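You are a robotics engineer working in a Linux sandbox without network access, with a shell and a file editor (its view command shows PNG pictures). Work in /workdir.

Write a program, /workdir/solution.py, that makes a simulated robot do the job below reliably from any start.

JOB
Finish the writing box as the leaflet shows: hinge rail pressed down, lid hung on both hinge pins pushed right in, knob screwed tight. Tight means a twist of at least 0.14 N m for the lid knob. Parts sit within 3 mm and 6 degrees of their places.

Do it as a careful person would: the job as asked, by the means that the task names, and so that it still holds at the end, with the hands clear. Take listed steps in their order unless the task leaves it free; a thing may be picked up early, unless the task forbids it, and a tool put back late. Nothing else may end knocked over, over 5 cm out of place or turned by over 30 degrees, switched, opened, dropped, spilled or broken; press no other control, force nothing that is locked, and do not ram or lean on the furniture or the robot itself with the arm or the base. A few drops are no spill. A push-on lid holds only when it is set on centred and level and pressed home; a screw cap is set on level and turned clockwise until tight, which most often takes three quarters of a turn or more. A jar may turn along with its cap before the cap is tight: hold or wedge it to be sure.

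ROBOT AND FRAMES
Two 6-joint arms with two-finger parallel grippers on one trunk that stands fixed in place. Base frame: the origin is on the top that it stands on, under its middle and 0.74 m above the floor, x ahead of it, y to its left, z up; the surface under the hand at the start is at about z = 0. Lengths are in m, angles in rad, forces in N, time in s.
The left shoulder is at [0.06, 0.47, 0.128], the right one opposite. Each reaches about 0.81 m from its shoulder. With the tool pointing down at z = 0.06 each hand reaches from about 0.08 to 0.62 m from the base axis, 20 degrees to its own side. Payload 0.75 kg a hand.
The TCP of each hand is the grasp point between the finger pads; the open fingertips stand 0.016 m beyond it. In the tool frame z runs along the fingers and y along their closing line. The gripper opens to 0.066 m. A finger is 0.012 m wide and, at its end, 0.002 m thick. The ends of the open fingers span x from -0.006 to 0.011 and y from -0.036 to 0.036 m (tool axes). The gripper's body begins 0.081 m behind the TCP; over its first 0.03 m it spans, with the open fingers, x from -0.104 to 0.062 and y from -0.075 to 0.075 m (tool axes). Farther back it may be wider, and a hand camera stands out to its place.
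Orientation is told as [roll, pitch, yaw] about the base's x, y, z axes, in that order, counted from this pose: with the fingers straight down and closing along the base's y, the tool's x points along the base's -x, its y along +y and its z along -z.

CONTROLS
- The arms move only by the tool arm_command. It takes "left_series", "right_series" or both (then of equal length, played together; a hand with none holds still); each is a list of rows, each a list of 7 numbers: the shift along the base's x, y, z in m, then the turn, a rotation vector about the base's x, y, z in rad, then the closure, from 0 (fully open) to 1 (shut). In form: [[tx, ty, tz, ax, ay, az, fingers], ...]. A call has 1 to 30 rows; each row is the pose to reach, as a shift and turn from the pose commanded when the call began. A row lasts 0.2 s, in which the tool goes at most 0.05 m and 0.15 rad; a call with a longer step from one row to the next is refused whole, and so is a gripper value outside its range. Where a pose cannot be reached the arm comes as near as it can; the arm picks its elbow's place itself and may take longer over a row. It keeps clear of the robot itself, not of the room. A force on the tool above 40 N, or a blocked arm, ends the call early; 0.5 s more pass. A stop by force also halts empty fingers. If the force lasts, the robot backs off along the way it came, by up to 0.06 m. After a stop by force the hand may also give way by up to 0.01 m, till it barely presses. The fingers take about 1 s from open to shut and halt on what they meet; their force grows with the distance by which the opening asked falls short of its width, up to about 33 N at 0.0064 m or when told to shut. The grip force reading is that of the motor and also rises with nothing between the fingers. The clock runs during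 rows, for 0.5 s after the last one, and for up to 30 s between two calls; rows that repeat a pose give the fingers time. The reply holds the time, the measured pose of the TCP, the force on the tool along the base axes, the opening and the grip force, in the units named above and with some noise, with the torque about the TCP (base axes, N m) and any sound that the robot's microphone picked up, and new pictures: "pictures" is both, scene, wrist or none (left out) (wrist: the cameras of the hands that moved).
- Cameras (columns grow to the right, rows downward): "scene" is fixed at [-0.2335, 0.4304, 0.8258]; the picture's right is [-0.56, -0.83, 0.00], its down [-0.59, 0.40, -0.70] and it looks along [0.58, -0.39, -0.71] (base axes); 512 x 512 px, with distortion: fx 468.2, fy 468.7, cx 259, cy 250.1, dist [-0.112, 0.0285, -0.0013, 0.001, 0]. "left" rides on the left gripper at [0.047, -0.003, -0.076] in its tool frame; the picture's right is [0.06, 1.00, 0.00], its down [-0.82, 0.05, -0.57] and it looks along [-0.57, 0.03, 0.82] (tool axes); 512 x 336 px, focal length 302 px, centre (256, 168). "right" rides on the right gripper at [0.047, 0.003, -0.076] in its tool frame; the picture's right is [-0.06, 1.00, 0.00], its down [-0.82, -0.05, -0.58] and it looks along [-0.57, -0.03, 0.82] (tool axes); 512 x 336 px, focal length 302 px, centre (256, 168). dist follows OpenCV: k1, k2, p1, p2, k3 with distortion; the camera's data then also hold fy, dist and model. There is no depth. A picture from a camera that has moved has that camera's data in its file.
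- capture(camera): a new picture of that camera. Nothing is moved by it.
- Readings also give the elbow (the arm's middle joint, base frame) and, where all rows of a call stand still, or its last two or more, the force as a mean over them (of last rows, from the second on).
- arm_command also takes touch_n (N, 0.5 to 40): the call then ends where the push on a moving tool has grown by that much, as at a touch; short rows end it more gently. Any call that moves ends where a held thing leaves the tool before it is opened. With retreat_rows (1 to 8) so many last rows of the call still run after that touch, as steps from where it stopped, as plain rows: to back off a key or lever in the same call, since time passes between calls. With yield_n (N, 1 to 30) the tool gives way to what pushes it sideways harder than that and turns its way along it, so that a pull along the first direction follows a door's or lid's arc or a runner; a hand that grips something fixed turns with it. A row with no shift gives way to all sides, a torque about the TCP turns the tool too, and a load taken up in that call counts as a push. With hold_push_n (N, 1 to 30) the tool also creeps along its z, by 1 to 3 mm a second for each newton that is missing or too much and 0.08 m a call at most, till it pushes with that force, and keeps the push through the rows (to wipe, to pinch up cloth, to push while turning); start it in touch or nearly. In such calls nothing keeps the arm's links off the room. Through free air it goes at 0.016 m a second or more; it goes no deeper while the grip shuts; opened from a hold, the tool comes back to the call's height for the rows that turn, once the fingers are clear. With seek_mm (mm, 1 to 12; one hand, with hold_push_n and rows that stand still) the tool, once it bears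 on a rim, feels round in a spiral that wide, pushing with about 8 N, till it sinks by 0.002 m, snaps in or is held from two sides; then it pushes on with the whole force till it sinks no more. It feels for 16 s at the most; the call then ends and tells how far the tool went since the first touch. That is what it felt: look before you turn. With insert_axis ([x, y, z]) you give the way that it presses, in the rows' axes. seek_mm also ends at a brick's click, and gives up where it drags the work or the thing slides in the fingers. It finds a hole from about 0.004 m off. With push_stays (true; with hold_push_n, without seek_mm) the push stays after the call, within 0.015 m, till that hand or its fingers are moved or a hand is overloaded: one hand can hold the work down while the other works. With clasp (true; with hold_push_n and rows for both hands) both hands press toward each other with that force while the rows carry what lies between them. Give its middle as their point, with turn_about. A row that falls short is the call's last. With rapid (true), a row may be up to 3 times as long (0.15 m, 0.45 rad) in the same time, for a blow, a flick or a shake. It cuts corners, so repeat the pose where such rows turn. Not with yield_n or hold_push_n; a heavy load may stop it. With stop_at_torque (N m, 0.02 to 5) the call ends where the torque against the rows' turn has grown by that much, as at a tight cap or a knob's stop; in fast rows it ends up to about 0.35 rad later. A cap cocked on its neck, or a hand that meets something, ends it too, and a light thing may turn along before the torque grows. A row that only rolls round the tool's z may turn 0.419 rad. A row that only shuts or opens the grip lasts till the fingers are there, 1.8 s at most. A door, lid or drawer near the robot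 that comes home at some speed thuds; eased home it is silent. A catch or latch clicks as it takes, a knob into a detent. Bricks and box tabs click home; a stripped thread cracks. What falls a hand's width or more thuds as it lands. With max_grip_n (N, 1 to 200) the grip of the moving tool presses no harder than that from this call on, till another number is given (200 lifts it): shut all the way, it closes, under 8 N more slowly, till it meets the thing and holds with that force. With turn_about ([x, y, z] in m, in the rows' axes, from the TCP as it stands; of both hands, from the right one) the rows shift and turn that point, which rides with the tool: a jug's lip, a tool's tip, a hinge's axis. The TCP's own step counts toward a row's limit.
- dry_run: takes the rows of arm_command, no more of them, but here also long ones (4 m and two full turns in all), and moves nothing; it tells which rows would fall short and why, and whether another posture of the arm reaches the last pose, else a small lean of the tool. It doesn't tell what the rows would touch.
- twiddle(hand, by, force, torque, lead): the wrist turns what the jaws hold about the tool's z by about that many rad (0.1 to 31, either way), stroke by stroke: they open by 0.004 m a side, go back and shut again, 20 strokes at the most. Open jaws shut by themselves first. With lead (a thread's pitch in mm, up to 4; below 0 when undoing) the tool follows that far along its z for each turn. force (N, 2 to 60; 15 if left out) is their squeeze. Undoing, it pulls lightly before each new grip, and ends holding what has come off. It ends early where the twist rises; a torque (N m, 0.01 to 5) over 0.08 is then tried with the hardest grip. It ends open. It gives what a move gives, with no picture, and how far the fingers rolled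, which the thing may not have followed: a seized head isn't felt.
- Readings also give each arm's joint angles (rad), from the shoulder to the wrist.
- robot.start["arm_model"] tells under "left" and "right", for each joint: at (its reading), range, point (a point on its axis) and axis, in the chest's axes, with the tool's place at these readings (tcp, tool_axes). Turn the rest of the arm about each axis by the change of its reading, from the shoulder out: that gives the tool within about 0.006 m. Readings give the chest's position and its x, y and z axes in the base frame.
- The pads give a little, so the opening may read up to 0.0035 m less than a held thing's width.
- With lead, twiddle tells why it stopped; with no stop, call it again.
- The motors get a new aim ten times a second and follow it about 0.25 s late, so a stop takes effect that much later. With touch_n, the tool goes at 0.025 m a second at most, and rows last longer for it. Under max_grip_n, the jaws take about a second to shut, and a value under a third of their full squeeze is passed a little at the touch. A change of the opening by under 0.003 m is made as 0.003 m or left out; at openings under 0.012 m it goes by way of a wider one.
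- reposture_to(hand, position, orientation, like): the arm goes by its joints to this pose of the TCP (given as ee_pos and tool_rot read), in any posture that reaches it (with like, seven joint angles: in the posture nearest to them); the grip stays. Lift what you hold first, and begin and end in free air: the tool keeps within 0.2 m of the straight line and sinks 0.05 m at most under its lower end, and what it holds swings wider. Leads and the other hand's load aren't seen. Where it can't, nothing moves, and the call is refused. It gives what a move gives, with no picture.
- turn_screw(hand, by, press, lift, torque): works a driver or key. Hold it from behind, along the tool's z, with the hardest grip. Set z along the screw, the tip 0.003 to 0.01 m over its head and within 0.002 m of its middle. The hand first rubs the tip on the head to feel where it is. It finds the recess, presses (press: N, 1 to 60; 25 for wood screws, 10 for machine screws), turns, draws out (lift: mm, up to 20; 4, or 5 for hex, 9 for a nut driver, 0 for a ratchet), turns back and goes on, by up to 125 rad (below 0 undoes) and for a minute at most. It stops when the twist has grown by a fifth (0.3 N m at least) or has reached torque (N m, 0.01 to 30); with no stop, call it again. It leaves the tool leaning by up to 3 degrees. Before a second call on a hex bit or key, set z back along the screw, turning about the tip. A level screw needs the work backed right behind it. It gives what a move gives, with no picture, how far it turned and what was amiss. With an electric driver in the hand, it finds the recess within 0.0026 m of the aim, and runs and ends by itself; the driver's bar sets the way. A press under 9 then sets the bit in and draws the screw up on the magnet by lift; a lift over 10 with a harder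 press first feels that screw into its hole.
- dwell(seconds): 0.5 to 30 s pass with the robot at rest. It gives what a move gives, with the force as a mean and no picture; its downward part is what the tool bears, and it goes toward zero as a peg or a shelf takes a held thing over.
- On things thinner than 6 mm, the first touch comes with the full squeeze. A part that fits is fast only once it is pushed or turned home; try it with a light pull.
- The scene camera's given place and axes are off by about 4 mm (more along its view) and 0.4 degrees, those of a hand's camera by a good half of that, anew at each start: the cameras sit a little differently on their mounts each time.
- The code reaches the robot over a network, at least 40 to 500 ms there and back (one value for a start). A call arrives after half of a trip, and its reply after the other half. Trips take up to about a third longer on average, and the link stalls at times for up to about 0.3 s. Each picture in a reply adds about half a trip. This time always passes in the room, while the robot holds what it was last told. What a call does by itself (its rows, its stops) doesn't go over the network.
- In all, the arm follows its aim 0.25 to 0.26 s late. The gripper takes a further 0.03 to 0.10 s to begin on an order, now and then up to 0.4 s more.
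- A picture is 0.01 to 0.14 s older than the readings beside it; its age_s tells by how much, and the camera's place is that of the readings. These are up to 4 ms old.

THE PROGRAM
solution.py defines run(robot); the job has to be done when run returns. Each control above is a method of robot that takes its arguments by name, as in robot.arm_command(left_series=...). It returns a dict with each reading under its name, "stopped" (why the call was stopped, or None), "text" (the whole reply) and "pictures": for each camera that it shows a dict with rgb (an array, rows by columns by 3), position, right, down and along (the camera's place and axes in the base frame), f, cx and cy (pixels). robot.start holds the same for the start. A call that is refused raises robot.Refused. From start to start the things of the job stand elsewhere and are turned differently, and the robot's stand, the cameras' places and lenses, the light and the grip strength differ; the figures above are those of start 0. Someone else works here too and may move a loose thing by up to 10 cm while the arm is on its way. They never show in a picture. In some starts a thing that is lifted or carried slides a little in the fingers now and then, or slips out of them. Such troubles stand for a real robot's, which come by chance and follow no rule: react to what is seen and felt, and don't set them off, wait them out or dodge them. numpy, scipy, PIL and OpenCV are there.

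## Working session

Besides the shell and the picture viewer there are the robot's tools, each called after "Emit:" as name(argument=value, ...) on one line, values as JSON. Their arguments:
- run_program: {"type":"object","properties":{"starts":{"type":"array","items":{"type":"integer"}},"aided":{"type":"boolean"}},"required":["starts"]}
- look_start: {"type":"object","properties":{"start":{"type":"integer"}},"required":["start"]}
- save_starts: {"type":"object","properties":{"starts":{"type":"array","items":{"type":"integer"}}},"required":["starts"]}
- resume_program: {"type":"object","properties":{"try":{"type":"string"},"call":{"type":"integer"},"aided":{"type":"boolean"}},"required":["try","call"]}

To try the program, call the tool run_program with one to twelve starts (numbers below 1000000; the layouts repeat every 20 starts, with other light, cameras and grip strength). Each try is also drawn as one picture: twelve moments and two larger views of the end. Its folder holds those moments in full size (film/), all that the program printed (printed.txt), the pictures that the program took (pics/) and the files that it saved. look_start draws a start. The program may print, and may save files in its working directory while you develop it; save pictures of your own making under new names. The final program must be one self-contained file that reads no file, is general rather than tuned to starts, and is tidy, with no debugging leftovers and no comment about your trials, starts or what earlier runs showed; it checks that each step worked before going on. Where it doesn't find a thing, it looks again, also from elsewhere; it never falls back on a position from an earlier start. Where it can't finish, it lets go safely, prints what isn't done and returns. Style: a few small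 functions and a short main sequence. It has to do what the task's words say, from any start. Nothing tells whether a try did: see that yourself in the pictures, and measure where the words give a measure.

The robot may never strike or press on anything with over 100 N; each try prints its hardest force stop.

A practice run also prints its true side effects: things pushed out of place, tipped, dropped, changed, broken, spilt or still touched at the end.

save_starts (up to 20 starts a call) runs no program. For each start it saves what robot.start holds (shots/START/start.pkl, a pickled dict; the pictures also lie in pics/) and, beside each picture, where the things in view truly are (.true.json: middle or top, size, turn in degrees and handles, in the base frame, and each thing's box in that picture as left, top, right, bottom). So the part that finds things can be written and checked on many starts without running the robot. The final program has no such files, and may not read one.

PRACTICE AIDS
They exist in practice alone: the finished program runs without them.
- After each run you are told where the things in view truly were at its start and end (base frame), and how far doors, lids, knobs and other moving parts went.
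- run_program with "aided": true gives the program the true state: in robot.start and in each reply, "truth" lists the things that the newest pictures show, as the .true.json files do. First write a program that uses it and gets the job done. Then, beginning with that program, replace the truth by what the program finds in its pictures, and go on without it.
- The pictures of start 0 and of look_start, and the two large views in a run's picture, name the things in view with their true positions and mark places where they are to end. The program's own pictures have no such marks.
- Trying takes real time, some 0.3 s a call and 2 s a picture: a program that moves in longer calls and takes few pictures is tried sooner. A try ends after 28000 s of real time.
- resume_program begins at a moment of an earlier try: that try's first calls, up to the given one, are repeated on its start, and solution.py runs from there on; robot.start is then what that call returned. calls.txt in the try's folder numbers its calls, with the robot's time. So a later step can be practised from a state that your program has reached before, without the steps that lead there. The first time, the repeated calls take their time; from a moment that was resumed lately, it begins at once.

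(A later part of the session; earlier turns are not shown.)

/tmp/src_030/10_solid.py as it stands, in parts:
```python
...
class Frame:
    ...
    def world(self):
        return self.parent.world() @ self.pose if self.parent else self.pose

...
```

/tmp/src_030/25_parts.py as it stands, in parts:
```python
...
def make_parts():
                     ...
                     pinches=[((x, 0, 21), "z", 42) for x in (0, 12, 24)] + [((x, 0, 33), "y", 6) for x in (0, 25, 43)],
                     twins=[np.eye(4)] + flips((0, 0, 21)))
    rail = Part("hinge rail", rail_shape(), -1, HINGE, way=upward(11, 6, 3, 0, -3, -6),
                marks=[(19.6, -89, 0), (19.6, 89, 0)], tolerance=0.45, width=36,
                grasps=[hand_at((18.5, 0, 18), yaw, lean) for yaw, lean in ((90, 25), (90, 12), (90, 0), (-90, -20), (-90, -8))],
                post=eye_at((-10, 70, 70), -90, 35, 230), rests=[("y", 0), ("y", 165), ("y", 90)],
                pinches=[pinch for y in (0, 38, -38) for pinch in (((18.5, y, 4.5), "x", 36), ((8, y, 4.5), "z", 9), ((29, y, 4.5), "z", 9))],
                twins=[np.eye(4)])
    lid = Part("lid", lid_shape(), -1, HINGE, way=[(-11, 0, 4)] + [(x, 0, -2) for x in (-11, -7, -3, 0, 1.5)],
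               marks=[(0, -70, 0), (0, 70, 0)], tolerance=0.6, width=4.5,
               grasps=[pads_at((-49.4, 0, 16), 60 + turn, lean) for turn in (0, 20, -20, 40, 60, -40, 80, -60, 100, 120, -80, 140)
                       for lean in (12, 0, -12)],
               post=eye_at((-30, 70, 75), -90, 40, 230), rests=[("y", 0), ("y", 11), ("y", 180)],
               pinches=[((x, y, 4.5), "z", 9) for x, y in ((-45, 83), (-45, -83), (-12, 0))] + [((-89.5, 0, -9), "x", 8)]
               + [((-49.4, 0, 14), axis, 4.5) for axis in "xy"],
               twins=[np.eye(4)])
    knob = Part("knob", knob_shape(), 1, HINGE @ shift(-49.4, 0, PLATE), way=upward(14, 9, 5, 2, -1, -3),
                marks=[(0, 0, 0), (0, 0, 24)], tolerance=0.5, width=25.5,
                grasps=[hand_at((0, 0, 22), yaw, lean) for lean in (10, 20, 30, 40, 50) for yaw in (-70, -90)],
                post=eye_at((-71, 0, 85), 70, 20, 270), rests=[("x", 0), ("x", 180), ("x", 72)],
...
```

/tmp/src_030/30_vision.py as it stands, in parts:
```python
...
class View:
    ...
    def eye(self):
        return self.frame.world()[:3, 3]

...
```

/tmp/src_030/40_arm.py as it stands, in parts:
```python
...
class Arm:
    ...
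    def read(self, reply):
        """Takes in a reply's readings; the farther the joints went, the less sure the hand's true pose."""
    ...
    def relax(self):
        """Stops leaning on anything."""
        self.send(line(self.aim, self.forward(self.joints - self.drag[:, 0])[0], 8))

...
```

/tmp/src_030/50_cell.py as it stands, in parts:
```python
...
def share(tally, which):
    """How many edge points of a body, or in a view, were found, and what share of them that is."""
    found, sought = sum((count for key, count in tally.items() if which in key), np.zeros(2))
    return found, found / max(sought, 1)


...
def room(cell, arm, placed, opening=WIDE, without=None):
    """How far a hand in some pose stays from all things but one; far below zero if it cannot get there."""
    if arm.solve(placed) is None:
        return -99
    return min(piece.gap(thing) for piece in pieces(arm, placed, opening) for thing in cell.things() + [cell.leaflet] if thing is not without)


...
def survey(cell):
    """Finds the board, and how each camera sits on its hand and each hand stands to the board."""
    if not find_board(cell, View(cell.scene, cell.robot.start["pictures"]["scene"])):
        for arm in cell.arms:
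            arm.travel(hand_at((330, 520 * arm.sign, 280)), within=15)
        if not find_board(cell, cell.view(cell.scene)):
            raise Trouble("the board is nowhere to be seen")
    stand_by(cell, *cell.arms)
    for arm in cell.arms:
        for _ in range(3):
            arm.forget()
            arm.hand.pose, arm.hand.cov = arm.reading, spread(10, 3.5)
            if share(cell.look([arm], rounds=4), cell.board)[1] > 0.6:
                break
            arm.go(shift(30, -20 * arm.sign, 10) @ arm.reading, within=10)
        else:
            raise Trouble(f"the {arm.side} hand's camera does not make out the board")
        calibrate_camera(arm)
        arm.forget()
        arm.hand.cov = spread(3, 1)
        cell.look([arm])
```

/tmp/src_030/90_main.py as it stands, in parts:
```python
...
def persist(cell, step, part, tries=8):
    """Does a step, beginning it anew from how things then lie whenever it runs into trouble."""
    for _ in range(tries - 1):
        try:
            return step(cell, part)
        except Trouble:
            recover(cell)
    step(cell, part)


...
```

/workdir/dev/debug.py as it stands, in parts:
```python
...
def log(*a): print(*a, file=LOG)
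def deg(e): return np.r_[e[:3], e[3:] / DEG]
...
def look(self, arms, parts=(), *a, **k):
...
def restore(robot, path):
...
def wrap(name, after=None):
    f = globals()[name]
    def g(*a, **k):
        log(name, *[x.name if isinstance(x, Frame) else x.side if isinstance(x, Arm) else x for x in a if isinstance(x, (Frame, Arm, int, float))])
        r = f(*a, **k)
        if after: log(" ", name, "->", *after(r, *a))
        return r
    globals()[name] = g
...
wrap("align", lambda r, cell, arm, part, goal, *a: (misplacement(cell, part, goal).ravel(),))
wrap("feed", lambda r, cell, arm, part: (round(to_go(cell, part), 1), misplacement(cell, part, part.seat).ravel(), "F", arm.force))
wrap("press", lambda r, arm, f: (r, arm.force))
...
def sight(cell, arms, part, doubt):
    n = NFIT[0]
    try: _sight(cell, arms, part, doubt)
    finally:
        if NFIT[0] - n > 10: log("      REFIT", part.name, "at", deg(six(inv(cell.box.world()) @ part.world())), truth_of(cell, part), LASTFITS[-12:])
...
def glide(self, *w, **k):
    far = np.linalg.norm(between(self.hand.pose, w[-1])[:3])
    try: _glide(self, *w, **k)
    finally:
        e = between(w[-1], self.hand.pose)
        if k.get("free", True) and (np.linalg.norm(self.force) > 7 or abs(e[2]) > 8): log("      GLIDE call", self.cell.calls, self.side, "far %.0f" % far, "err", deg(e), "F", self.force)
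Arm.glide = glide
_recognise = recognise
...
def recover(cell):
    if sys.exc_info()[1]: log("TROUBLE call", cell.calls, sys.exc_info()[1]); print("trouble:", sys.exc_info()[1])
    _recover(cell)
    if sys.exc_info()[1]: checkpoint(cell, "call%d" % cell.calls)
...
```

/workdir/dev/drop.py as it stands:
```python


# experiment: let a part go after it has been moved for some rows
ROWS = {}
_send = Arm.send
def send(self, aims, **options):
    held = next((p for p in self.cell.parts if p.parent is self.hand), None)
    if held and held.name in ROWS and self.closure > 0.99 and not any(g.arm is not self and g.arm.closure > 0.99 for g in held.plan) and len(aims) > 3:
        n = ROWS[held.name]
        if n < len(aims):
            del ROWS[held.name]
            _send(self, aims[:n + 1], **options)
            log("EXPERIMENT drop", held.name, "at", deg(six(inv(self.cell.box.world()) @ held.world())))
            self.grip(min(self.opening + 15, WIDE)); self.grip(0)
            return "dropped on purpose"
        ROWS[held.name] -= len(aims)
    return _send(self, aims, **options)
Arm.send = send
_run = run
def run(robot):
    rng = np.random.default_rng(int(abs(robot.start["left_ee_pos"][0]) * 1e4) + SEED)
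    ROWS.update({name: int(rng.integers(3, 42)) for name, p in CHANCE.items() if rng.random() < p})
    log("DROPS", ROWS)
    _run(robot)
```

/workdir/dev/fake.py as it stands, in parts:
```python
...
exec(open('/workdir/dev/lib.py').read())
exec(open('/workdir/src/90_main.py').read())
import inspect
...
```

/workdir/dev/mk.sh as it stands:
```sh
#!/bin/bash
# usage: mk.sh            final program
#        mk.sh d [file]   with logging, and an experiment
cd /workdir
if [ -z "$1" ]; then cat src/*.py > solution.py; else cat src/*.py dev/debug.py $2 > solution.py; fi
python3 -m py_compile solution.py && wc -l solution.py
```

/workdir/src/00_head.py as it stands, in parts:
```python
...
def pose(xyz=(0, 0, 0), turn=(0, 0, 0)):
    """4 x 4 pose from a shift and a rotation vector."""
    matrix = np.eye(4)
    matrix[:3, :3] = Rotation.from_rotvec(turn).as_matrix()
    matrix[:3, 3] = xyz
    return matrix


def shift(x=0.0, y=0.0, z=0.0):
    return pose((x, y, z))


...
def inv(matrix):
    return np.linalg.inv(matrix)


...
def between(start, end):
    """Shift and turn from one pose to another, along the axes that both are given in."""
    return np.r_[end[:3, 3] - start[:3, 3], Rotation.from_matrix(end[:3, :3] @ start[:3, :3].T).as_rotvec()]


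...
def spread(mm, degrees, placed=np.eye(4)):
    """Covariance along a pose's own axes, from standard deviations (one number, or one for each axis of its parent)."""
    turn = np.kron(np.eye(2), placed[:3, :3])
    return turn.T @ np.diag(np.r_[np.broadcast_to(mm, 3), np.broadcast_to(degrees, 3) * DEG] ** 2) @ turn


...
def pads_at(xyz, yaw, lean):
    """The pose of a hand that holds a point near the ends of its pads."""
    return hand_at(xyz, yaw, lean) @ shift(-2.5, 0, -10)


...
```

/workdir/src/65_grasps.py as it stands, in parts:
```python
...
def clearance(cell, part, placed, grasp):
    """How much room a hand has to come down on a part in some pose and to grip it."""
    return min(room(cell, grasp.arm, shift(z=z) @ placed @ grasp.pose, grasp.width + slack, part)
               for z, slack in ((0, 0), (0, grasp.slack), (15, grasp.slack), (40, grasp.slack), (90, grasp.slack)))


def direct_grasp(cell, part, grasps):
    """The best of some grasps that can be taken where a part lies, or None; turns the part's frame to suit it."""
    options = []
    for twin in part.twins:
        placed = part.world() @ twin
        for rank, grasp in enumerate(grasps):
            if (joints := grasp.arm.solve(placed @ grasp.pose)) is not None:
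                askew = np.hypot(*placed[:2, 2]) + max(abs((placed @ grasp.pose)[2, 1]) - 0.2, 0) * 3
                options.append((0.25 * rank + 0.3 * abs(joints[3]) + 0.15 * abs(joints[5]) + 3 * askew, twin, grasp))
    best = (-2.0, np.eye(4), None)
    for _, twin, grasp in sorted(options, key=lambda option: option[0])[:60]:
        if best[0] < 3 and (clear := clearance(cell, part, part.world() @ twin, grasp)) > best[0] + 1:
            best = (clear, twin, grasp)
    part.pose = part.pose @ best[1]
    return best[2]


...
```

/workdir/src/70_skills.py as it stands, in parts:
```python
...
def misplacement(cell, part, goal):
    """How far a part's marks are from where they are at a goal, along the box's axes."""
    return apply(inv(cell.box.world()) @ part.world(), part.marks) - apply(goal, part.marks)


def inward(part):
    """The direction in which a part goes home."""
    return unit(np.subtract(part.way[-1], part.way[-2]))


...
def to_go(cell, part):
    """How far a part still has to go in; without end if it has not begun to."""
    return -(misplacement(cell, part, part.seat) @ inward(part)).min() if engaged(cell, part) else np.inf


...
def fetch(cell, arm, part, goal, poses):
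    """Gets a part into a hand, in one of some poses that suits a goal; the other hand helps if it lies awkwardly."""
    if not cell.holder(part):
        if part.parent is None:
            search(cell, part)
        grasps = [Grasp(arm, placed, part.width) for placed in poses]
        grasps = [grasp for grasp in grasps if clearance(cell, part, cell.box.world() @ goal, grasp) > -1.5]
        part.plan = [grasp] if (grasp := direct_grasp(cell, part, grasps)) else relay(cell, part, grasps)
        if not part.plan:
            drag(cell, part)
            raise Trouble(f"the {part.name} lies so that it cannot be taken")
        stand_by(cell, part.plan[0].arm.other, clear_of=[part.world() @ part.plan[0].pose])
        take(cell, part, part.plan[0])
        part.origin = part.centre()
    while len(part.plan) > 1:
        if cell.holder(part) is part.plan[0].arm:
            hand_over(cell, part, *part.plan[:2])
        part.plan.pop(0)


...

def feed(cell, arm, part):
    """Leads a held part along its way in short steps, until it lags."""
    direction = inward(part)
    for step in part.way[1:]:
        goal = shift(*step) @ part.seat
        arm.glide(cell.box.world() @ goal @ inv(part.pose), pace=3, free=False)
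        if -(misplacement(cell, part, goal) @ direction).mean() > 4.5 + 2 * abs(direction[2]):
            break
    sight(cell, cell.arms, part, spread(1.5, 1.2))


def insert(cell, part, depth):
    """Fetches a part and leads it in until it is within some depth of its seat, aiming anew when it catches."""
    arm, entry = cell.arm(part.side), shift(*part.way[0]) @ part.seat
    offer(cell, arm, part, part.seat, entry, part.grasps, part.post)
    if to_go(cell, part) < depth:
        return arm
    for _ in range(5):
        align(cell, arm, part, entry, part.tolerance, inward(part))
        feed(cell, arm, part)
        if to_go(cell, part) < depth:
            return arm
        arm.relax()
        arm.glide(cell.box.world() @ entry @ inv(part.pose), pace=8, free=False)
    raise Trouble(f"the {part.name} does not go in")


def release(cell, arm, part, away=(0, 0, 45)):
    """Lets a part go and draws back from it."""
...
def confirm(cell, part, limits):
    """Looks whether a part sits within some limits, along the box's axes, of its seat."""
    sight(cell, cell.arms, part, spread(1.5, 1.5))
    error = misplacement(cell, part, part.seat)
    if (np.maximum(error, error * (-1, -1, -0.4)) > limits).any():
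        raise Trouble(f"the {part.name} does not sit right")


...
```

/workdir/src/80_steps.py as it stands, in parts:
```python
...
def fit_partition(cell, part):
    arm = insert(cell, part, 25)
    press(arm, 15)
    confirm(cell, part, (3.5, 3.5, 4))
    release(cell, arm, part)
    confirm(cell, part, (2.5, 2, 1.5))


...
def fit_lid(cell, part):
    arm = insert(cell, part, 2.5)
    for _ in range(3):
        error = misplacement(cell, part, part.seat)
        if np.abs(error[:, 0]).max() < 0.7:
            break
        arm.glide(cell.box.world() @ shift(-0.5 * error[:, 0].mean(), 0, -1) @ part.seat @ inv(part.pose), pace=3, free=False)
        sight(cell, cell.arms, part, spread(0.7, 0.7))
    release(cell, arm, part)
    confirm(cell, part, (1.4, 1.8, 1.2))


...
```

```bash
cd /workdir && python3 - <<'E'
s=open('/workdir/src/70_skills.py').read()
old=s[s.index("def feed(cell"):s.index("def insert(")]
new='''def feed(cell, arm, part, depth):
    """Leads a held part along its way in short steps until it lags; where it catches early, rubs it round to find the way in."""
    direction = inward(part)
    angles = np.linspace(0, 6 * np.pi, 25)
    spiral = np.linspace(1, 3, 25)[:, None] * np.c_[np.cos(angles), np.sin(angles)] @ np.eye(3)[np.abs(direction) < 0.5]

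    def lags(goal, offsets=()):
        arm.glide(*(cell.box.world() @ shift(*offset) @ goal @ inv(part.pose) for offset in (*offsets, (0, 0, 0))), pace=3, free=False)
        return -(misplacement(cell, part, goal) @ direction).mean() > 4.5 + 2 * abs(direction[2])

    for goal in (shift(*step) @ part.seat for step in part.way[1:]):
        if lags(goal) and (to_go(cell, part) < depth or lags(goal, spiral)):
            break
    sight(cell, cell.arms, part, spread(1.5, 1.2))


'''
s=s.replace(old,new).replace("        feed(cell, arm, part)\n","        feed(cell, arm, part, depth)\n")
s=s.replace('''        grasps = [grasp for grasp in grasps if clearance(cell, part, cell.box.world() @ goal, grasp) > -1.5]
''','''        grasps = [grasp for grasp in grasps if clearance(cell, part, cell.box.world() @ goal, grasp) > -1.5] or grasps[:1]
''')
open('/workdir/src/70_skills.py','w').write(s)

s=open('/workdir/src/65_grasps.py').read()
old=s[s.index("    return min(room(cell, grasp.arm, shift(z=z)"):s.index("def direct_grasp")]
new='''    hand = placed @ grasp.pose
    return min(room(cell, grasp.arm, shift(z=z) @ hand, grasp.width + slack, part)
               for z, slack in ((0, 0), (0, grasp.slack), (15, grasp.slack), (40, grasp.slack), (max(150 - hand[2, 3], 55), grasp.slack)))


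'''
s=s.replace(old,new)
open('/workdir/src/65_grasps.py','w').write(s)

s=open('/workdir/src/25_parts.py').read()
s=s.replace("way=[(-11, 0, 4)] + [(x, 0, -2) for x in (-11, -7, -3, 0, 1.5)]","way=[(-11, 0, 4)] + [(x, 0, -1.5) for x in (-11, -7, -3, 0, 3)]")
s=s.replace('''               grasps=[pads_at((-49.4, 0, 16), 60 + turn, lean) for turn in (0, 20, -20, 40, 60, -40, 80, -60, 100, 120, -80, 140)
                       for lean in (12, 0, -12)],''','''               grasps=[pads_at((-49.4, 0, 16), 60 + turn, lean) for turn in (0, 20, -20, 40, 60, -40, 80, -60, 100, 120, -80, 140)
                       for lean in (12, 0, -12, 20)],''')
open('/workdir/src/25_parts.py','w').write(s)

s=open('/workdir/src/80_steps.py').read()
old=s[s.index("    arm = insert(cell, part, 2.5)"):s.index("    release(cell, arm, part)\n    confirm(cell, part, (1.4")]
new='''    arm = insert(cell, part, 4)
    for beyond in (4, 5.5, 7):
        if to_go(cell, part) > 0.6:
            arm.glide(cell.box.world() @ shift(beyond, 0, -0.5) @ part.seat @ inv(part.pose), pace=3, free=False)
            sight(cell, cell.arms, part, spread(1, 1))
'''
s=s.replace(old,new)
open('/workdir/src/80_steps.py','w').write(s)

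s=open('/workdir/src/50_cell.py').read()
s=s.replace('''            if share(cell.look([arm], rounds=4), cell.board)[1] > 0.6:
''','''            if share(cell.look([arm], rounds=4), cell.views[0])[1] > 0.62:
''')
open('/workdir/src/50_cell.py','w').write(s)
s=open('/workdir/dev/debug.py').read()
s=s.replace('wrap("feed", lambda r, cell, arm, part:','wrap("feed", lambda r, cell, arm, part, d:')
s=s.replace('''        e = between(w[-1], self.hand.pose)
''','''        e = between(w[-1], self.hand.pose)
        if len(w) > 20: log("      RUB err", deg(e), "F", self.force)
''')
open('/workdir/dev/debug.py','w').write(s)
E
cat > /tmp/e.py <<'E'
def run(robot):
    cell = restore(robot, "/workdir/runs/031_start1/cp_call180.pkl"); part = cell.partition
    for k in range(10):
        try:
            arm = insert(cell, part, 25)
            arm.relax(); arm.glide(cell.box.world() @ shift(0, 0, 50) @ part.seat @ inv(part.pose), pace=8, free=False)
            arm.glide(cell.box.world() @ shift(*np.random.uniform(-15, 15, 2), 75) @ part.seat @ inv(part.pose))
        except Trouble as t: print(t); recover(cell)
E
dev/mk.sh d /tmp/e.py; grep -h "look [123] " -A1 runs/0[23]*/log.txt | grep -c moved
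```

```text
1862 solution.py
72
```

Emit:
resume_program(try="031_start1", call=180, aided=true)

```text
start 1: the program ran to its end; ended at 1290 s after 477 calls; force stops 0; side effects: hb divider is still touched; picture: runs/032_start1/film.png
truly, at the start (base frame, m): box partition middle [0.255, 0.3, 0.039], turned -90.0 degrees; box lid middle [0.274, -0.24, 0.037], turned -90.0 degrees; pen rest middle [0.41, 0.312, 0.031], turned -90.0 degrees; hinge pin middle [0.35, 0.209, 0.033], turned 0.0 degrees; hinge pin middle [0.41, 0.199, 0.033], turned 180.0 degrees; hinge rail middle [0.402, -0.24, 0.037], turned -90.0 degrees; lid knob middle [0.273, 0.261, 0.027], turned -175.0 degrees
truly, at the end (base frame, m): box partition middle [0.265, 0.043, 0.119], turned -90.0 degrees; box lid middle [0.274, -0.24, 0.037], turned -90.0 degrees; pen rest middle [0.41, 0.312, 0.031], turned -90.0 degrees; hinge pin middle [0.35, 0.209, 0.033], turned 0.0 degrees; hinge pin middle [0.41, 0.199, 0.033], turned 180.0 degrees; hinge rail middle [0.402, -0.24, 0.037], turned -90.0 degrees; plywood writing box middle [0.275, 0.01, 0.044], turned -90.0 degrees; hinged box board middle [0.32, 0.01, 0.018], turned -90.0 degrees; writing box leaflet middle [0.608, -0.032, 0.133], turned -90.0 degrees
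```

```bash
cd /workdir; grep "RUB\|feed ->\|align ->\|TROUBLE" runs/032_start1/log.txt | cut -c1-150
```

```text
  align -> [ 0.21  0.17  0.06  0.21  0.07 -0.03]
      RUB err [ 1.16 -1.14  7.09 -0.81 -0.33  0.6 ] F [ 1.2 -2.7  8.3]
  feed -> 43.7 [ 0.93 -3.31 43.45  0.9  -0.97 43.68] F [ 1.2 -2.7  8.3]
  align -> [ 0.28  0.16 -1.19  0.27  0.2  -0.18]
  feed -> -0.0 [ 0.02 -0.1  -0.19  0.02 -0.06 -0.01] F [-0.7  1.7  5.3]
  align -> [ 0.18 -0.37 -0.59  0.18 -0.04 -0.14]
  feed -> 0.0 [-0.23 -0.26 -0.23 -0.23 -0.26  0.04] F [0.5 3.3 2.9]
  align -> [-0.2   0.27  0.64 -0.2   0.17  0.77]
      RUB err [ 0.99 -2.22  7.43 -0.96 -0.41  0.33] F [ 0.7 -1.8 10.2]
  feed -> 44.4 [ 1.26 -2.94 42.83  1.23 -1.26 44.41] F [ 0.7 -1.8 10.2]
  align -> [ 0.64  0.19 -0.5   0.64 -0.11  0.04]
  feed -> -0.0 [-0.18 -0.36 -0.07 -0.18 -0.36 -0.01] F [-1.8  3.1  0.8]
  align -> [-0.16  0.49  0.19 -0.16  0.11  0.36]
      RUB err [ 0.03 -1.02 -0.54 -0.07  0.08  0.32] F [ 1.  -3.  -1.2]
  feed -> -0.0 [ 0.22 -0.46 -0.22  0.22 -0.31 -0.02] F [-1.4  2.9  5.5]
  align -> [-0.35  0.17  0.3  -0.35 -0.04  0.28]
      RUB err [ 0.67  0.27 -0.64  0.06 -0.   -0.14] F [ 0.2 -1.1 -0.5]
  feed -> -0.0 [ 0.2  -0.45 -0.38  0.2  -0.41 -0.01] F [-0.6  1.8  3.5]
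  align -> [ 0.05 -0.26  0.25  0.05 -0.32  0.02]
  feed -> -0.0 [-0.51 -0.34 -0.13 -0.51 -0.27 -0.04] F [-1.1  1.2  2.7]
  align -> [ 0.28  0.15  0.29  0.28 -0.06  0.54]
  feed -> -0.0 [-0.61 -0.14 -0.14 -0.61 -0.13 -0.02] F [-2.5  5.6  0.1]
  align -> [-0.   -0.06  0.82 -0.   -0.09  0.83]
      RUB err [-0.43 -0.85 -1.25  0.19  0.16  0.2 ] F [ 1.4 -1.9 -0.9]
  feed -> 0.0 [-0.17 -0.1  -0.12 -0.17 -0.07  0.01] F [-0.9  2.6  2.9]
  align -> [-0.01 -0.14  1.28 -0.01 -0.18  0.52]
  feed -> 0.1 [-0.44 -0.27 -0.16 -0.44 -0.25  0.06] F [-0.8  1.6  0.5]
  align -> [-0.14  0.26 -0.11 -0.15  0.24  0.64]
  feed -> 0.0 [-0.21 -0.2  -0.19 -0.21 -0.11  0.  ] F [-0.7  2.3  5.6]
```

```bash
cd /workdir && python3 - <<'E'
s=open('/workdir/src/90_main.py').read()
s=s.replace("        except Trouble:\n            recover(cell)","        except (Trouble, np.linalg.LinAlgError):\n            recover(cell)")
open('/workdir/src/90_main.py','w').write(s)
E
cat > /tmp/e.py <<'E'
SEED = 2
CHANCE = {"partition": 0.3, "hinge rail": 0.8, "lid": 0.7, "left pin": 0.8, "right pin": 0.8, "knob": 0.8, "pen rest": 0.8}
E
sed -i 's/rng.integers(3, 42)/rng.integers(3, 30)/' dev/drop.py; dev/mk.sh d "dev/drop.py /tmp/e.py"
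```

```text
1880 solution.py
```

Emit:
run_program(starts=[4,10,8,15,16,12], aided=true)

```text
start 4: the program ran to its end; ended at 1256 s after 588 calls; force stops 0; side effects: none; picture: runs/033_start4/film.png
truly, at the start (base frame, m): box partition middle [0.255, 0.25, 0.039], turned -90.0 degrees; box lid middle [0.28, -0.301, 0.037], turned 103.0 degrees; pen rest middle [0.41, 0.262, 0.031], turned -90.0 degrees; hinge pin middle [0.35, 0.159, 0.033], turned 0.0 degrees; hinge pin middle [0.41, 0.149, 0.033], turned 180.0 degrees; hinge rail middle [0.402, -0.29, 0.037], turned -90.0 degrees; lid knob middle [0.306, 0.208, 0.027], turned 58.0 degrees; writing box leaflet middle [0.609, -0.155, 0.133], turned -88.0 degrees
truly, at the end (base frame, m): box lid middle [0.254, -0.041, 0.067], turned -90.0 degrees; pen rest middle [0.323, -0.041, 0.082], turned -89.0 degrees; hinge pin middle [0.299, -0.118, 0.079], turned 179.0 degrees; hinge rail middle [0.315, -0.041, 0.075], turned -90.0 degrees; lid knob middle [0.25, -0.041, 0.086], turned 33.0 degrees; plywood writing box middle [0.276, -0.041, 0.044], turned -90.0 degrees; hinged box board middle [0.32, -0.04, 0.018], turned -90.0 degrees; writing box leaflet middle [0.609, -0.155, 0.133], turned -88.0 degrees
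trouble: the right arm stopped: dropped on purpose

start 10: the program ran to its end; ended at 2797 s after 1140 calls; force stops 0; side effects: none; picture: runs/033_start10/film.png
truly, at the start (base frame, m): box partition middle [0.305, 0.35, 0.039], turned -90.0 degrees; box lid middle [0.308, -0.199, 0.037], turned -71.0 degrees; pen rest middle [0.46, 0.362, 0.031], turned -90.0 degrees; hinge pin middle [0.4, 0.259, 0.033], turned 0.0 degrees; hinge pin middle [0.46, 0.249, 0.033], turned 180.0 degrees; hinge rail middle [0.452, -0.19, 0.037], turned -90.0 degrees; lid knob middle [0.354, 0.236, 0.027], turned -31.0 degrees
truly, at the end (base frame, m): box lid middle [0.304, 0.061, 0.067], turned -90.0 degrees; pen rest middle [0.372, 0.06, 0.082], turned -90.0 degrees; hinge pin middle [0.348, -0.018, 0.079], turned 180.0 degrees; hinge rail middle [0.365, 0.06, 0.075], turned -90.0 degrees; lid knob middle [0.299, 0.061, 0.086], turned -22.0 degrees; plywood writing box middle [0.325, 0.06, 0.044], turned -90.0 degrees; hinged box board middle [0.37, 0.06, 0.018], turned -90.0 degrees; writing box leaflet middle [0.665, 0.004, 0.133], turned -89.0 degrees
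trouble: the left arm stopped: dropped on purpose
trouble: the right arm stopped: dropped on purpose
trouble: the right arm stopped: stopped in row 6 (right hand): the held thing left the tool; the commanded pose is now the measured one
trouble: the hinge rail is not where it was
trouble: the right arm stopped: out of reach
trouble: the right arm stopped: dropped on purpose
trouble: the left arm stopped: dropped on purpose
trouble: the left arm stopped: dropped on purpose
trouble: the left arm stopped: dropped on purpose
trouble: the knob is not where it was
trouble: the knob is not where it was
trouble: the left arm stopped: dropped on purpose

start 8: the program ran to its end; ended at 1965 s after 783 calls; force stops 0; side effects: none; picture: runs/033_start8/film.png
truly, at the start (base frame, m): box partition middle [0.255, 0.25, 0.039], turned -90.0 degrees; box lid middle [0.274, -0.29, 0.037], turned -90.0 degrees; pen rest middle [0.41, 0.262, 0.031], turned -90.0 degrees; hinge pin middle [0.35, 0.159, 0.033], turned 0.0 degrees; hinge pin middle [0.41, 0.149, 0.033], turned 180.0 degrees; hinge rail middle [0.402, -0.29, 0.037], turned -90.0 degrees; lid knob middle [0.308, 0.208, 0.027], turned -34.0 degrees; writing box leaflet middle [0.612, -0.099, 0.133], turned -95.0 degrees
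truly, at the end (base frame, m): box lid middle [0.254, -0.041, 0.067], turned -90.0 degrees; pen rest middle [0.322, -0.041, 0.082], turned -90.0 degrees; hinge pin middle [0.298, -0.118, 0.079], turned 179.0 degrees; hinge rail middle [0.314, -0.041, 0.075], turned -90.0 degrees; lid knob middle [0.249, -0.041, 0.086], turned -56.0 degrees; plywood writing box middle [0.275, -0.04, 0.044], turned -90.0 degrees; hinged box board middle [0.32, -0.04, 0.018], turned -90.0 degrees; writing box leaflet middle [0.612, -0.099, 0.133], turned -95.0 degrees
trouble: the left arm stopped: dropped on purpose
trouble: the partition is not where it was
trouble: the right arm stopped: dropped on purpose
trouble: the hinge rail lies so that it cannot be taken
trouble: the left arm stopped: dropped on purpose
trouble: the left arm stopped: dropped on purpose
trouble: the left arm stopped: dropped on purpose

start 15: the program ran to its end; ended at 2178 s after 877 calls; force stops 0; side effects: none; picture: runs/033_start15/film.png
truly, at the start (base frame, m): box partition middle [0.305, 0.35, 0.039], turned -90.0 degrees; box lid middle [0.324, -0.19, 0.037], turned -90.0 degrees; pen rest middle [0.46, 0.362, 0.031], turned -90.0 degrees; hinge pin middle [0.4, 0.259, 0.033], turned 0.0 degrees; hinge pin middle [0.46, 0.249, 0.033], turned 180.0 degrees; hinge rail middle [0.452, -0.19, 0.037], turned -90.0 degrees; lid knob middle [0.354, 0.31, 0.027], turned 103.0 degrees; plywood writing box middle [0.325, 0.06, 0.044], turned -90.0 degrees; hinged box board middle [0.37, 0.06, 0.018], turned -90.0 degrees
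truly, at the end (base frame, m): box lid middle [0.304, 0.06, 0.067], turned -91.0 degrees; pen rest middle [0.46, 0.362, 0.031], turned -90.0 degrees; hinge pin middle [0.297, 0.199, 0.019], turned -50.0 degrees; hinge pin middle [0.348, -0.017, 0.079], turned 180.0 degrees; hinge rail middle [0.364, 0.06, 0.075], turned -90.0 degrees; lid knob middle [0.299, 0.06, 0.086], turned 71.0 degrees; plywood writing box middle [0.325, 0.06, 0.044], turned -90.0 degrees; hinged box board middle [0.37, 0.06, 0.018], turned -90.0 degrees; writing box leaflet middle [0.647, 0.068, 0.133], turned -89.0 degrees
trouble: the right arm stopped: dropped on purpose
trouble: the right arm stopped: dropped on purpose
trouble: the left arm stopped: dropped on purpose
trouble: the left arm stopped: dropped on purpose
trouble: the knob lies so that it cannot be taken
trouble: the knob lies so that it cannot be taken
trouble: the knob lies so that it cannot be taken
trouble: the knob lies so that it cannot be taken
trouble: the knob lies so that it cannot be taken
trouble: the right arm stopped: out of reach
Stopped because a move was refused: row 3 steps farther than a row can; nothing moved. Not done: knob, pen rest, left pin, right pin

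start 16: the program ran to its end; ended at 2002 s after 838 calls; force stops 1, the hardest at 54 N; side effects: none; picture: runs/033_start16/film.png
truly, at the start (base frame, m): box partition middle [0.305, 0.25, 0.039], turned -90.0 degrees; box lid middle [0.288, -0.371, 0.033], turned 19.0 degrees; pen rest middle [0.46, 0.262, 0.031], turned -90.0 degrees; hinge pin middle [0.4, 0.159, 0.033], turned 0.0 degrees; hinge pin middle [0.46, 0.149, 0.033], turned 180.0 degrees; hinge rail middle [0.452, -0.29, 0.037], turned -90.0 degrees; lid knob middle [0.333, 0.167, 0.027], turned -77.0 degrees; writing box leaflet middle [0.667, -0.125, 0.133], turned -93.0 degrees
truly, at the end (base frame, m): box lid middle [0.304, -0.04, 0.067], turned -90.0 degrees; pen rest middle [0.408, 0.019, 0.023], turned -89.0 degrees; hinge pin middle [0.348, -0.117, 0.079], turned 180.0 degrees; hinge rail middle [0.364, -0.04, 0.075], turned -90.0 degrees; lid knob middle [0.299, -0.04, 0.086], turned -147.0 degrees; plywood writing box middle [0.325, -0.04, 0.044], turned -90.0 degrees; hinged box board middle [0.37, -0.04, 0.018], turned -90.0 degrees; writing box leaflet middle [0.667, -0.125, 0.133], turned -93.0 degrees
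trouble: the right arm stopped: dropped on purpose
trouble: the right arm stopped: dropped on purpose
trouble: the lid does not sit right
trouble: the left arm stopped: dropped on purpose
trouble: the left arm stopped: dropped on purpose
trouble: the right pin lies so that it cannot be taken
trouble: the left arm stopped: dropped on purpose
trouble: a move was refused: row 3 steps farther than a row can; nothing moved
Stopped because a move was refused: row 7 steps farther than a row can; nothing moved. Not done: pen rest, left pin, right pin
The hands could not be taken away because the left arm stopped: stopped in row 10 (left hand): the force on the tool passed its limit at 54 N (the readings are from after the stop); the commanded pose is now the measured one.

start 12: the program ran to its end; ended at 2520 s after 942 calls; force stops 0; side effects: none; picture: runs/033_start12/film.png
truly, at the start (base frame, m): box partition middle [0.255, 0.25, 0.039], turned -90.0 degrees; box lid middle [0.269, -0.305, 0.037], turned 91.0 degrees; pen rest middle [0.41, 0.262, 0.031], turned -90.0 degrees; hinge pin middle [0.35, 0.159, 0.033], turned 0.0 degrees; hinge pin middle [0.41, 0.149, 0.033], turned 180.0 degrees; hinge rail middle [0.402, -0.29, 0.037], turned -90.0 degrees; lid knob middle [0.302, 0.095, 0.027], turned -108.0 degrees
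truly, at the end (base frame, m): box lid middle [0.254, -0.04, 0.067], turned -90.0 degrees; pen rest middle [0.322, -0.04, 0.082], turned -90.0 degrees; hinge pin middle [0.299, 0.038, 0.079], turned 1.0 degrees; hinge pin middle [0.299, -0.117, 0.079], turned 180.0 degrees; hinge rail middle [0.315, -0.04, 0.075], turned -90.0 degrees; lid knob middle [0.25, -0.04, 0.086], turned -139.0 degrees; plywood writing box middle [0.275, -0.04, 0.044], turned -90.0 degrees; hinged box board middle [0.32, -0.04, 0.018], turned -90.0 degrees; writing box leaflet middle [0.62, 0.032, 0.133], turned -88.0 degrees
trouble: the left arm stopped: dropped on purpose
trouble: the right arm stopped: dropped on purpose
trouble: the right arm stopped: stopped in row 8 (right hand): the held thing left the tool; the commanded pose is now the measured one
trouble: the right arm stopped: dropped on purpose
trouble: the left arm stopped: dropped on purpose
trouble: the left arm stopped: dropped on purpose
trouble: the left arm stopped: stopped in row 5 (left hand): the held thing left the tool; the commanded pose is now the measured one
trouble: the knob lies so that it cannot be taken
trouble: the left arm stopped: dropped on purpose
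```

```bash
cd /workdir; cat > dev/brief.sh <<'E'
#!/bin/bash
# brief.sh run from-pattern lines
grep -v '^      \(left\|right\) moved' /workdir/runs/$1/log.txt | grep -v 'GLIDE' | sed -n "/$2/,\$p" | sed 's/moved \[[^]]*\]//; s/array//g; s/ t [0-9.]* box.*//; s/; the commanded pose.*//' | awk '/^  look/{printf "L%s c%s ", $2, $4; next} {print}' | cut -c1-${4:-170} | grep -v "^align\|^feed\|^watch\|^close\|^direct_grasp\|^checkpoint\|^relay" | head -$3
E
chmod +x dev/brief.sh; dev/brief.sh 033_start15 "=== fit_pin left" 150 | grep -v REFIT
```

```text
========= fit_pin left pin clock 599.7
  direct_grasp -> [0] 4
  direct_grasp -> [0] 4
take left pin
L55 c295       left pin  at [ 28.81 216.83  33.39  -0.69  -0.02   1.07] est-true [ 0.9 -0.2  0.7] yaw 0.0 tilt 90
L56 c298       left pin  at [ 29.56 217.43  33.68  -0.49  -0.24   0.76] est-true [0.8 0.4 0.9] yaw 0.0 tilt 90
  take -> left opening 8.6 F [-1.32  0.52 -0.31] off [-0.04 -0.36  0.12  0.12  0.01 -0.37]
carry left left pin
L57 c308       left pin  at [-21.54 144.97 114.49  -0.29   0.74  -0.54] est-true [ 0.   0.2 -0.3] yaw -2.0 tilt 90
L58 c312       left pin  at [-22.21 147.26  79.62  -0.38   0.07   0.1 ] est-true [-0.3 -0.4 -0.1] yaw -4.0 tilt 89
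  align -> [-0.33  0.56  0.45 -0.38  0.56  0.26]
      RUB err [ 1.63 -0.08  1.59 -0.37 -0.6   0.28] F [ 0.8 -0.5  0.9]
L59 c323       left pin  at [-16.44 113.73  80.96  -2.67   0.04   1.54] est-true [ 0.5  1.7 -3.1] yaw 43.0 tilt 102
  feed -> inf [ 6.68 19.1   3.74  5.9  19.06  2.39] F [-0.8  2.5 -1.2]
L60 c333       left pin  at [-22.32 146.32  79.6   -2.55  -0.36  -0.32] est-true [ 0.1  1.2 -1.5] yaw 36.0 tilt 99
L61 c341       left pin  at [-21.97 145.77  78.46  -2.34   0.02  -0.63] est-true [ 0.4  0.8 -1.7] yaw 27.0 tilt 97
L62 c346       left pin  at [-21.88 146.57  79.45  -0.23  -0.16   0.14] est-true [-0.2  0.6 -1.3] yaw 19.0 tilt 94
  align -> [ 0.03 -0.13  0.15 -0.04 -0.13  0.03]
      RUB err [ 0.63  0.01  0.29 -0.04 -0.14  0.19] F [-0.1  1.4 -1.9]
L63 c357       left pin  at [-19.2  113.88  81.55  -2.39   0.04   1.88] est-true [ 0.1  0.6 -3.6] yaw 52.0 tilt 103
  feed -> inf [ 4.21 19.25  4.09  3.26 19.21  2.88] F [-1.1  2.6  0.5]
L64 c362       left pin  at [-21.09 146.86  79.23  -0.35   0.09  -0.61] est-true [ 0.6  1.5 -3.5] yaw 45.0 tilt 101
  align -> [ 0.18  0.17  0.03  0.49  0.17 -0.15]
L65 c374       left pin  at [-22.94 103.18  80.76  -0.53   0.43   0.64] est-true [ 0.9 -1.2 -9.9] yaw 71.0 tilt 121
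  feed -> 8.5 [-0.59  8.48  1.71 -0.92  8.48  1.44] F [-5.2  6.5  2.9]
release left left pin
L66 c380       left pin  at [-21.93 100.88  81.07  -0.41   0.32   0.89] est-true [ 52.1 -56.4  62.4] yaw -50.0 tilt 87
========= fit_pin right pin clock 752.9
  direct_grasp -> [] 4
pass_pin right pin
  direct_grasp -> [1] 3
take right pin
L67 c384       right pin  at [ 89.16 175.33  32.9   -0.    -0.14 177.56] est-true [2.  1.9 0. ] yaw 180.0 tilt 90
L68 c387       right pin  at [ 88.84 174.94  32.78  -0.04  -0.44 176.49] est-true [ 2.   1.5 -0.1] yaw 180.0 tilt 90
  take -> left opening 8.8 F [ 0.08 -0.07  0.96] off [0.07 1.48 0.83 0.03 0.14 0.73]
carry left right pin
EXPERIMENT drop right pin at [  4.48  34.09 115.54   1.45   4.67 179.74]
TROUBLE call 396 the left arm stopped: dropped on purpose
search right pin
L69 c407 L70 c409   recognise 71 right pin ['left', 'left'] t 9 q 0.60 [54.97 -5.2  17.39  1.85  0.62 52.73] est-true [-5.3  3.3 -2.2] yaw 55.0 tilt 87
L72 c414 L73 c416   recognise 74 right pin ['left', 'left'] t 9 q 0.75 [60.39 -9.42 19.17 -1.58 11.76 53.31] est-true [ 0.2 -0.8 -1. ] yaw 55.0 tilt 87
  direct_grasp -> [] 4
pass_pin right pin
  direct_grasp -> [] 3
  relay -> ('left', 9.8, ([-11.,   6.,  -8.]), ([ 0.78, -0.26,  0.57])) ('right', 4.6, ([  9., -35.,  -3.]), ([-0.48,  0.87,  0.15])) ('left', 9.8, ([-0., 13., 10.]), ([ 
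take right pin
L75 c422       right pin  at [ 60.72  -6.81  18.48 -60.79 125.54  29.28] est-true [ 0.4  0.2 -1.6] yaw 55.0 tilt 87
L76 c425       right pin  at [ 61.09  -7.02  17.92 -59.47 123.51  30.4 ] est-true [ 0.8  0.  -2.2] yaw 55.0 tilt 87
  take -> left opening 8.6 F [-0.4   1.26  8.53] off [-3.89 -1.26  0.88 -0.17  0.08 -0.54]
hand_over right pin
L77 c443       right pin  at [-89.9  -39.42 176.1  -51.27 133.59 -37.55] est-true [-0.3 -2.8 -1.1] yaw -21.0 tilt 129
take right pin
L78 c449       right pin  at [-89.41 -37.79 178.13 -49.62 133.73 -38.42] est-true [-0.1 -2.2  3. ] yaw -21.0 tilt 128
L79 c453       right pin  at [-89.36 -37.3  177.86 -49.52 133.48 -38.23] est-true [-0.3 -2.3  2.7] yaw -21.0 tilt 128
  take -> right opening 3.2 F [ 0.32  0.54 -0.25] off [ 0.78 -0.    0.25  0.22 -0.24  0.14]
hand_over right pin
L80 c466       right pin  at [-77.18 -33.17 177.39 -45.52 -13.98 -27.  ] est-true [-0.1 -1.   0.5] yaw 89.0 tilt 128
take right pin
L81 c469       right pin  at [-76.38 -33.71 174.56 -45.73 -14.27 -29.55] est-true [-0.2 -1.2 -3.5] yaw 89.0 tilt 128
L82 c473       right pin  at [-76.44 -32.82 175.46 -46.57 -13.53 -30.08] est-true [-0.5 -0.3 -2.4] yaw 89.0 tilt 128
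  take -> left opening 8.4 F [-0.09  0.15 -0.04] off [ 0.24  0.2  -0.37 -0.07 -0.07 -0.05]
carry left right pin
L83 c489       right pin  at [-24.81 -11.94 117.74  -0.17   4.41 179.63] est-true [-0.7 -1.3 -0.9] yaw 100.0 tilt 86
L84 c496       right pin  at [ -21.37  -10.88   83.34   -0.62   -4.87 -179.52] est-true [-0.6 -0.1 -0.4] yaw 99.0 tilt 85
L85 c505       right pin  at [-21.36 -12.7   83.95  -0.18   5.3  179.78] est-true [-0.4  0.1 -0.9] yaw 104.0 tilt 85
  align -> [ 0.57 -0.7   0.99  0.49 -0.7   1.03]
release left right pin
L86 c512       right pin  at [ -22.34  -10.7    78.46    0.44   -6.01 -179.61] est-true [-0.4  0.  -0.5] yaw 164.0 tilt 87
  direct_grasp -> [1] 4
take right pin
L87 c517       right pin  at [ -22.42  -10.06   78.15   -1.29   -4.86 -179.78] est-true [-0.2  0.3 -0.6] yaw 164.0 tilt 87
L88 c520       right pin  at [ -22.29   -9.16   77.31   -3.07   -3.51 -179.62] est-true [ 0.4  1.3 -1.2] yaw 164.0 tilt 87
  take -> right opening 8.6 F [1.07 1.28 1.78] off [ 0.33  0.88  1.43 -0.06 -0.05  0.14]
carry right right pin
L89 c534       right pin  at [ -21.16 -146.9   115.49   -0.19   -0.58 -179.78] est-true [0.1 0.5 0.5] yaw 175.0 tilt 89
L90 c539       right pin  at [ -22.16 -146.28   79.38    0.32    0.77 -179.45] est-true [-0.1  0.2  0.7] yaw 177.0 tilt 89
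L91 c548       right pin  at [ -22.06 -147.14   79.11   -0.08    0.4   179.72] est-true [0.2 0.5 0.2] yaw 174.0 tilt 89
  align -> [-0.01 -0.44 -0.61 -0.16 -0.44 -0.48]
L92 c561       right pin  at [-21.57 -94.54  78.87   0.39   0.75 179.51] est-true [ 0.5  0.2 -1.1] yaw -178.0 tilt 90
  feed -> -0.2 [ 0.65  0.16 -1.05  0.4   0.16 -0.8 ] F [-1.3 -1.6 -1.1]
release right right pin
L93 c567       right pin  at [-21.55 -94.72  78.95   0.4    0.76 179.42] est-true [ 0.6  0.  -0. ] yaw 180.0 tilt 90
========= fit_knob knob clock 1138.5
  direct_grasp -> [0] 10
take knob
L94 c572       knob  at [-17.57 250.87  14.97   0.52  -0.01  44.65] est-true [-0.3  0.2  0.3] yaw 103.0 tilt 0
L95 c575       knob  at [-17.6  250.83  14.63   0.41   0.45  44.91] est-true [-0.3  0.3 -0. ] yaw 103.0 tilt 0
  take -> left opening 24.400000000000002 F [ 1.01 -0.6  -0.28] off [-0.34 -0.04  0.83  0.05  0.11 -0.01]
carry left knob
EXPERIMENT drop knob at [-15.13 249.93  50.07  -0.14   0.09  44.99]
TROUBLE call 583 the left arm stopped: dropped on purpose
search knob
L96 c593 L97 c595   recognise 98 knob ['left', 'left'] t 13 q 0.32 [ 24.6  241.25  36.04 145.79  27.43  25.15] est-true [-1.7  2.2 -0.8] yaw 51.0 tilt 180
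L99 c598   recognise 100 knob ['left'] t 12 q 0.54 [ 38.11 239.01  19.97   6.44 -47.36  31.34] est-true [-0.9  1.4  1.1] yaw 51.0 tilt 180
L101 c601 L102 c603   recognise 103 knob ['left', 'left'] t 18 q 0.65 [ 30.98 234.44  39.58 149.75  99.07  -0.85] est-true [-0.1  0.3  0.6] yaw 51.0 tilt 180
  direct_grasp -> [] 10
  relay ->
drag knob
freeing_step left knob
  freeing_step -> [-17.97  46.78  -0.     0.     0.   -19.53]
L104 c610 TROUBLE call 619 the knob lies so that it cannot be taken
search knob
L105 c626 L106 c628   recognise 107 knob ['left', 'left'] t 17 q 0.74 [  11.16  317.67   39.76   55.65 -170.73    1.7 ] est-true [0.1 0.4 0.8] yaw 59.0 tilt 180
L108 c633 L109 c635   recognise 110 knob ['left', 'left'] t 16 q 0.80 [ 11.01 317.29  39.75  -6.52 179.52  -0.21] est-true [0.1 0.3 0.7] yaw 59.0 tilt 180
  direct_grasp -> [] 10
  relay ->
drag knob
freeing_step left knob
  freeing_step -> [-10.04 -12.52   0.     0.    -0.    15.99]
L111 c641 TROUBLE call 651 the knob lies so that it cannot be taken
search knob
L112 c658 L113 c660   recognise 114 knob ['left', 'left'] t 10 q 0.82 [  5.78 307.3   39.78  97.78 150.38  -0.25] est-true [-0.1  0.2  0.8] yaw 76.0 tilt 180
L115 c665 L116 c667   recognise 117 knob ['left', 'left'] t 11 q 0.79 [  5.73 307.3   39.68 144.14 105.75   0.47] est-true [-0.1  0.1  0.7] yaw 76.0 tilt 180
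  direct_grasp -> [] 10
  relay ->
drag knob
freeing_step left knob
  freeing_step -> [  9.67  15.01  -0.     0.     0.   -34.81]
L118 c672 TROUBLE call 682 the knob lies so that it cannot be taken
search knob
L119 c689 L120 c691   recognise 121 knob ['left', 'left'] t 11 q 0.77 [ 18.05 314.57  39.54 179.05 -15.34   0.57] est-true [0.1 0.5 0.5] yaw 38.0 tilt 180
L122 c696 L123 c698   recognise 124 knob ['left', 'left'] t 15 q 0.78 [ 17.92 314.71  39.64 177.6  -25.76   1.44] est-true [0.1 0.6 0.6] yaw 38.0 tilt 180
  direct_grasp -> [] 10
  relay ->
drag knob
freeing_step left knob
  freeing_step -> [-46.7   28.93   0.     0.     0.   -40.06]
L125 c704 TROUBLE call 714 the knob lies so that it cannot be taken
search knob
L126 c721 L127 c723   recognise 128 knob ['left', 'left'] t 10 q 0.67 [-25.54 340.31  39.61  61.81 168.73   0.  ] est-true [0.5 0.3 0.6] yaw -1.0 tilt 180
L129 c728 L130 c730   recognise 131 knob ['left', 'left'] t 10 q 0.83 [ -25.88  340.31   39.78 -149.27   99.94   -0.79] est-true [0.2 0.3 0.8] yaw -1.0 tilt 180
  direct_grasp -> [] 10
  relay ->
drag knob
freeing_step left knob
  freeing_step -> [37.98  0.22 -0.   -0.    0.   26.22]
L132 c736 TROUBLE call 747 the knob lies so that it cannot be taken
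search knob
L133 c754 L134 c756   recognise 135 knob ['left', 'left'] t 9 q 0.70 [  12.76  339.08   39.81 -136.72  116.12   -0.54] est-true [-0.1  0.1  0.8] yaw 25.0 tilt 180
L136 c761 L137 c763   recognise 138 knob ['left', 'left'] t 10 q 0.80 [ 12.78 339.24  39.96  11.59 178.91  -0.43] est-true [-0.1  0.2  1. ] yaw 25.0 tilt 180
  direct_grasp -> [] 10
  relay -> ('left', 16, ([  1.,  -4., -11.]), ([-0.13,  0.48,  0.87])) ('right', 25.5, ([12.,  7., 17.]), ([-0.84, -0.48,  0.26])) ('left', 25.5, ([ 0.,  0., 22.]), ([ 0.
take knob
L139 c768       knob  at [ 12.9  338.78  39.75 149.22  99.51   0.49] est-true [0.1 0.  1.1] yaw 25.0 tilt 180
L140 c771       knob  at [ 12.74 338.46  39.2  149.84  98.86   1.84] est-true [ 0.  -0.2  0.5] yaw 25.0 tilt 180
  take -> left opening 13.899999999999999 F [ 1.28 -0.02 -0.02] off [-0.49 -0.33  0.19  0.04  0.12 -0.09]
hand_over knob
L141 c782       knob  at [-89.63 -43.27 190.86 146.4  -58.68  52.34] est-true [ 0.9  0.6 -1.1] yaw -88.0 tilt 141
```

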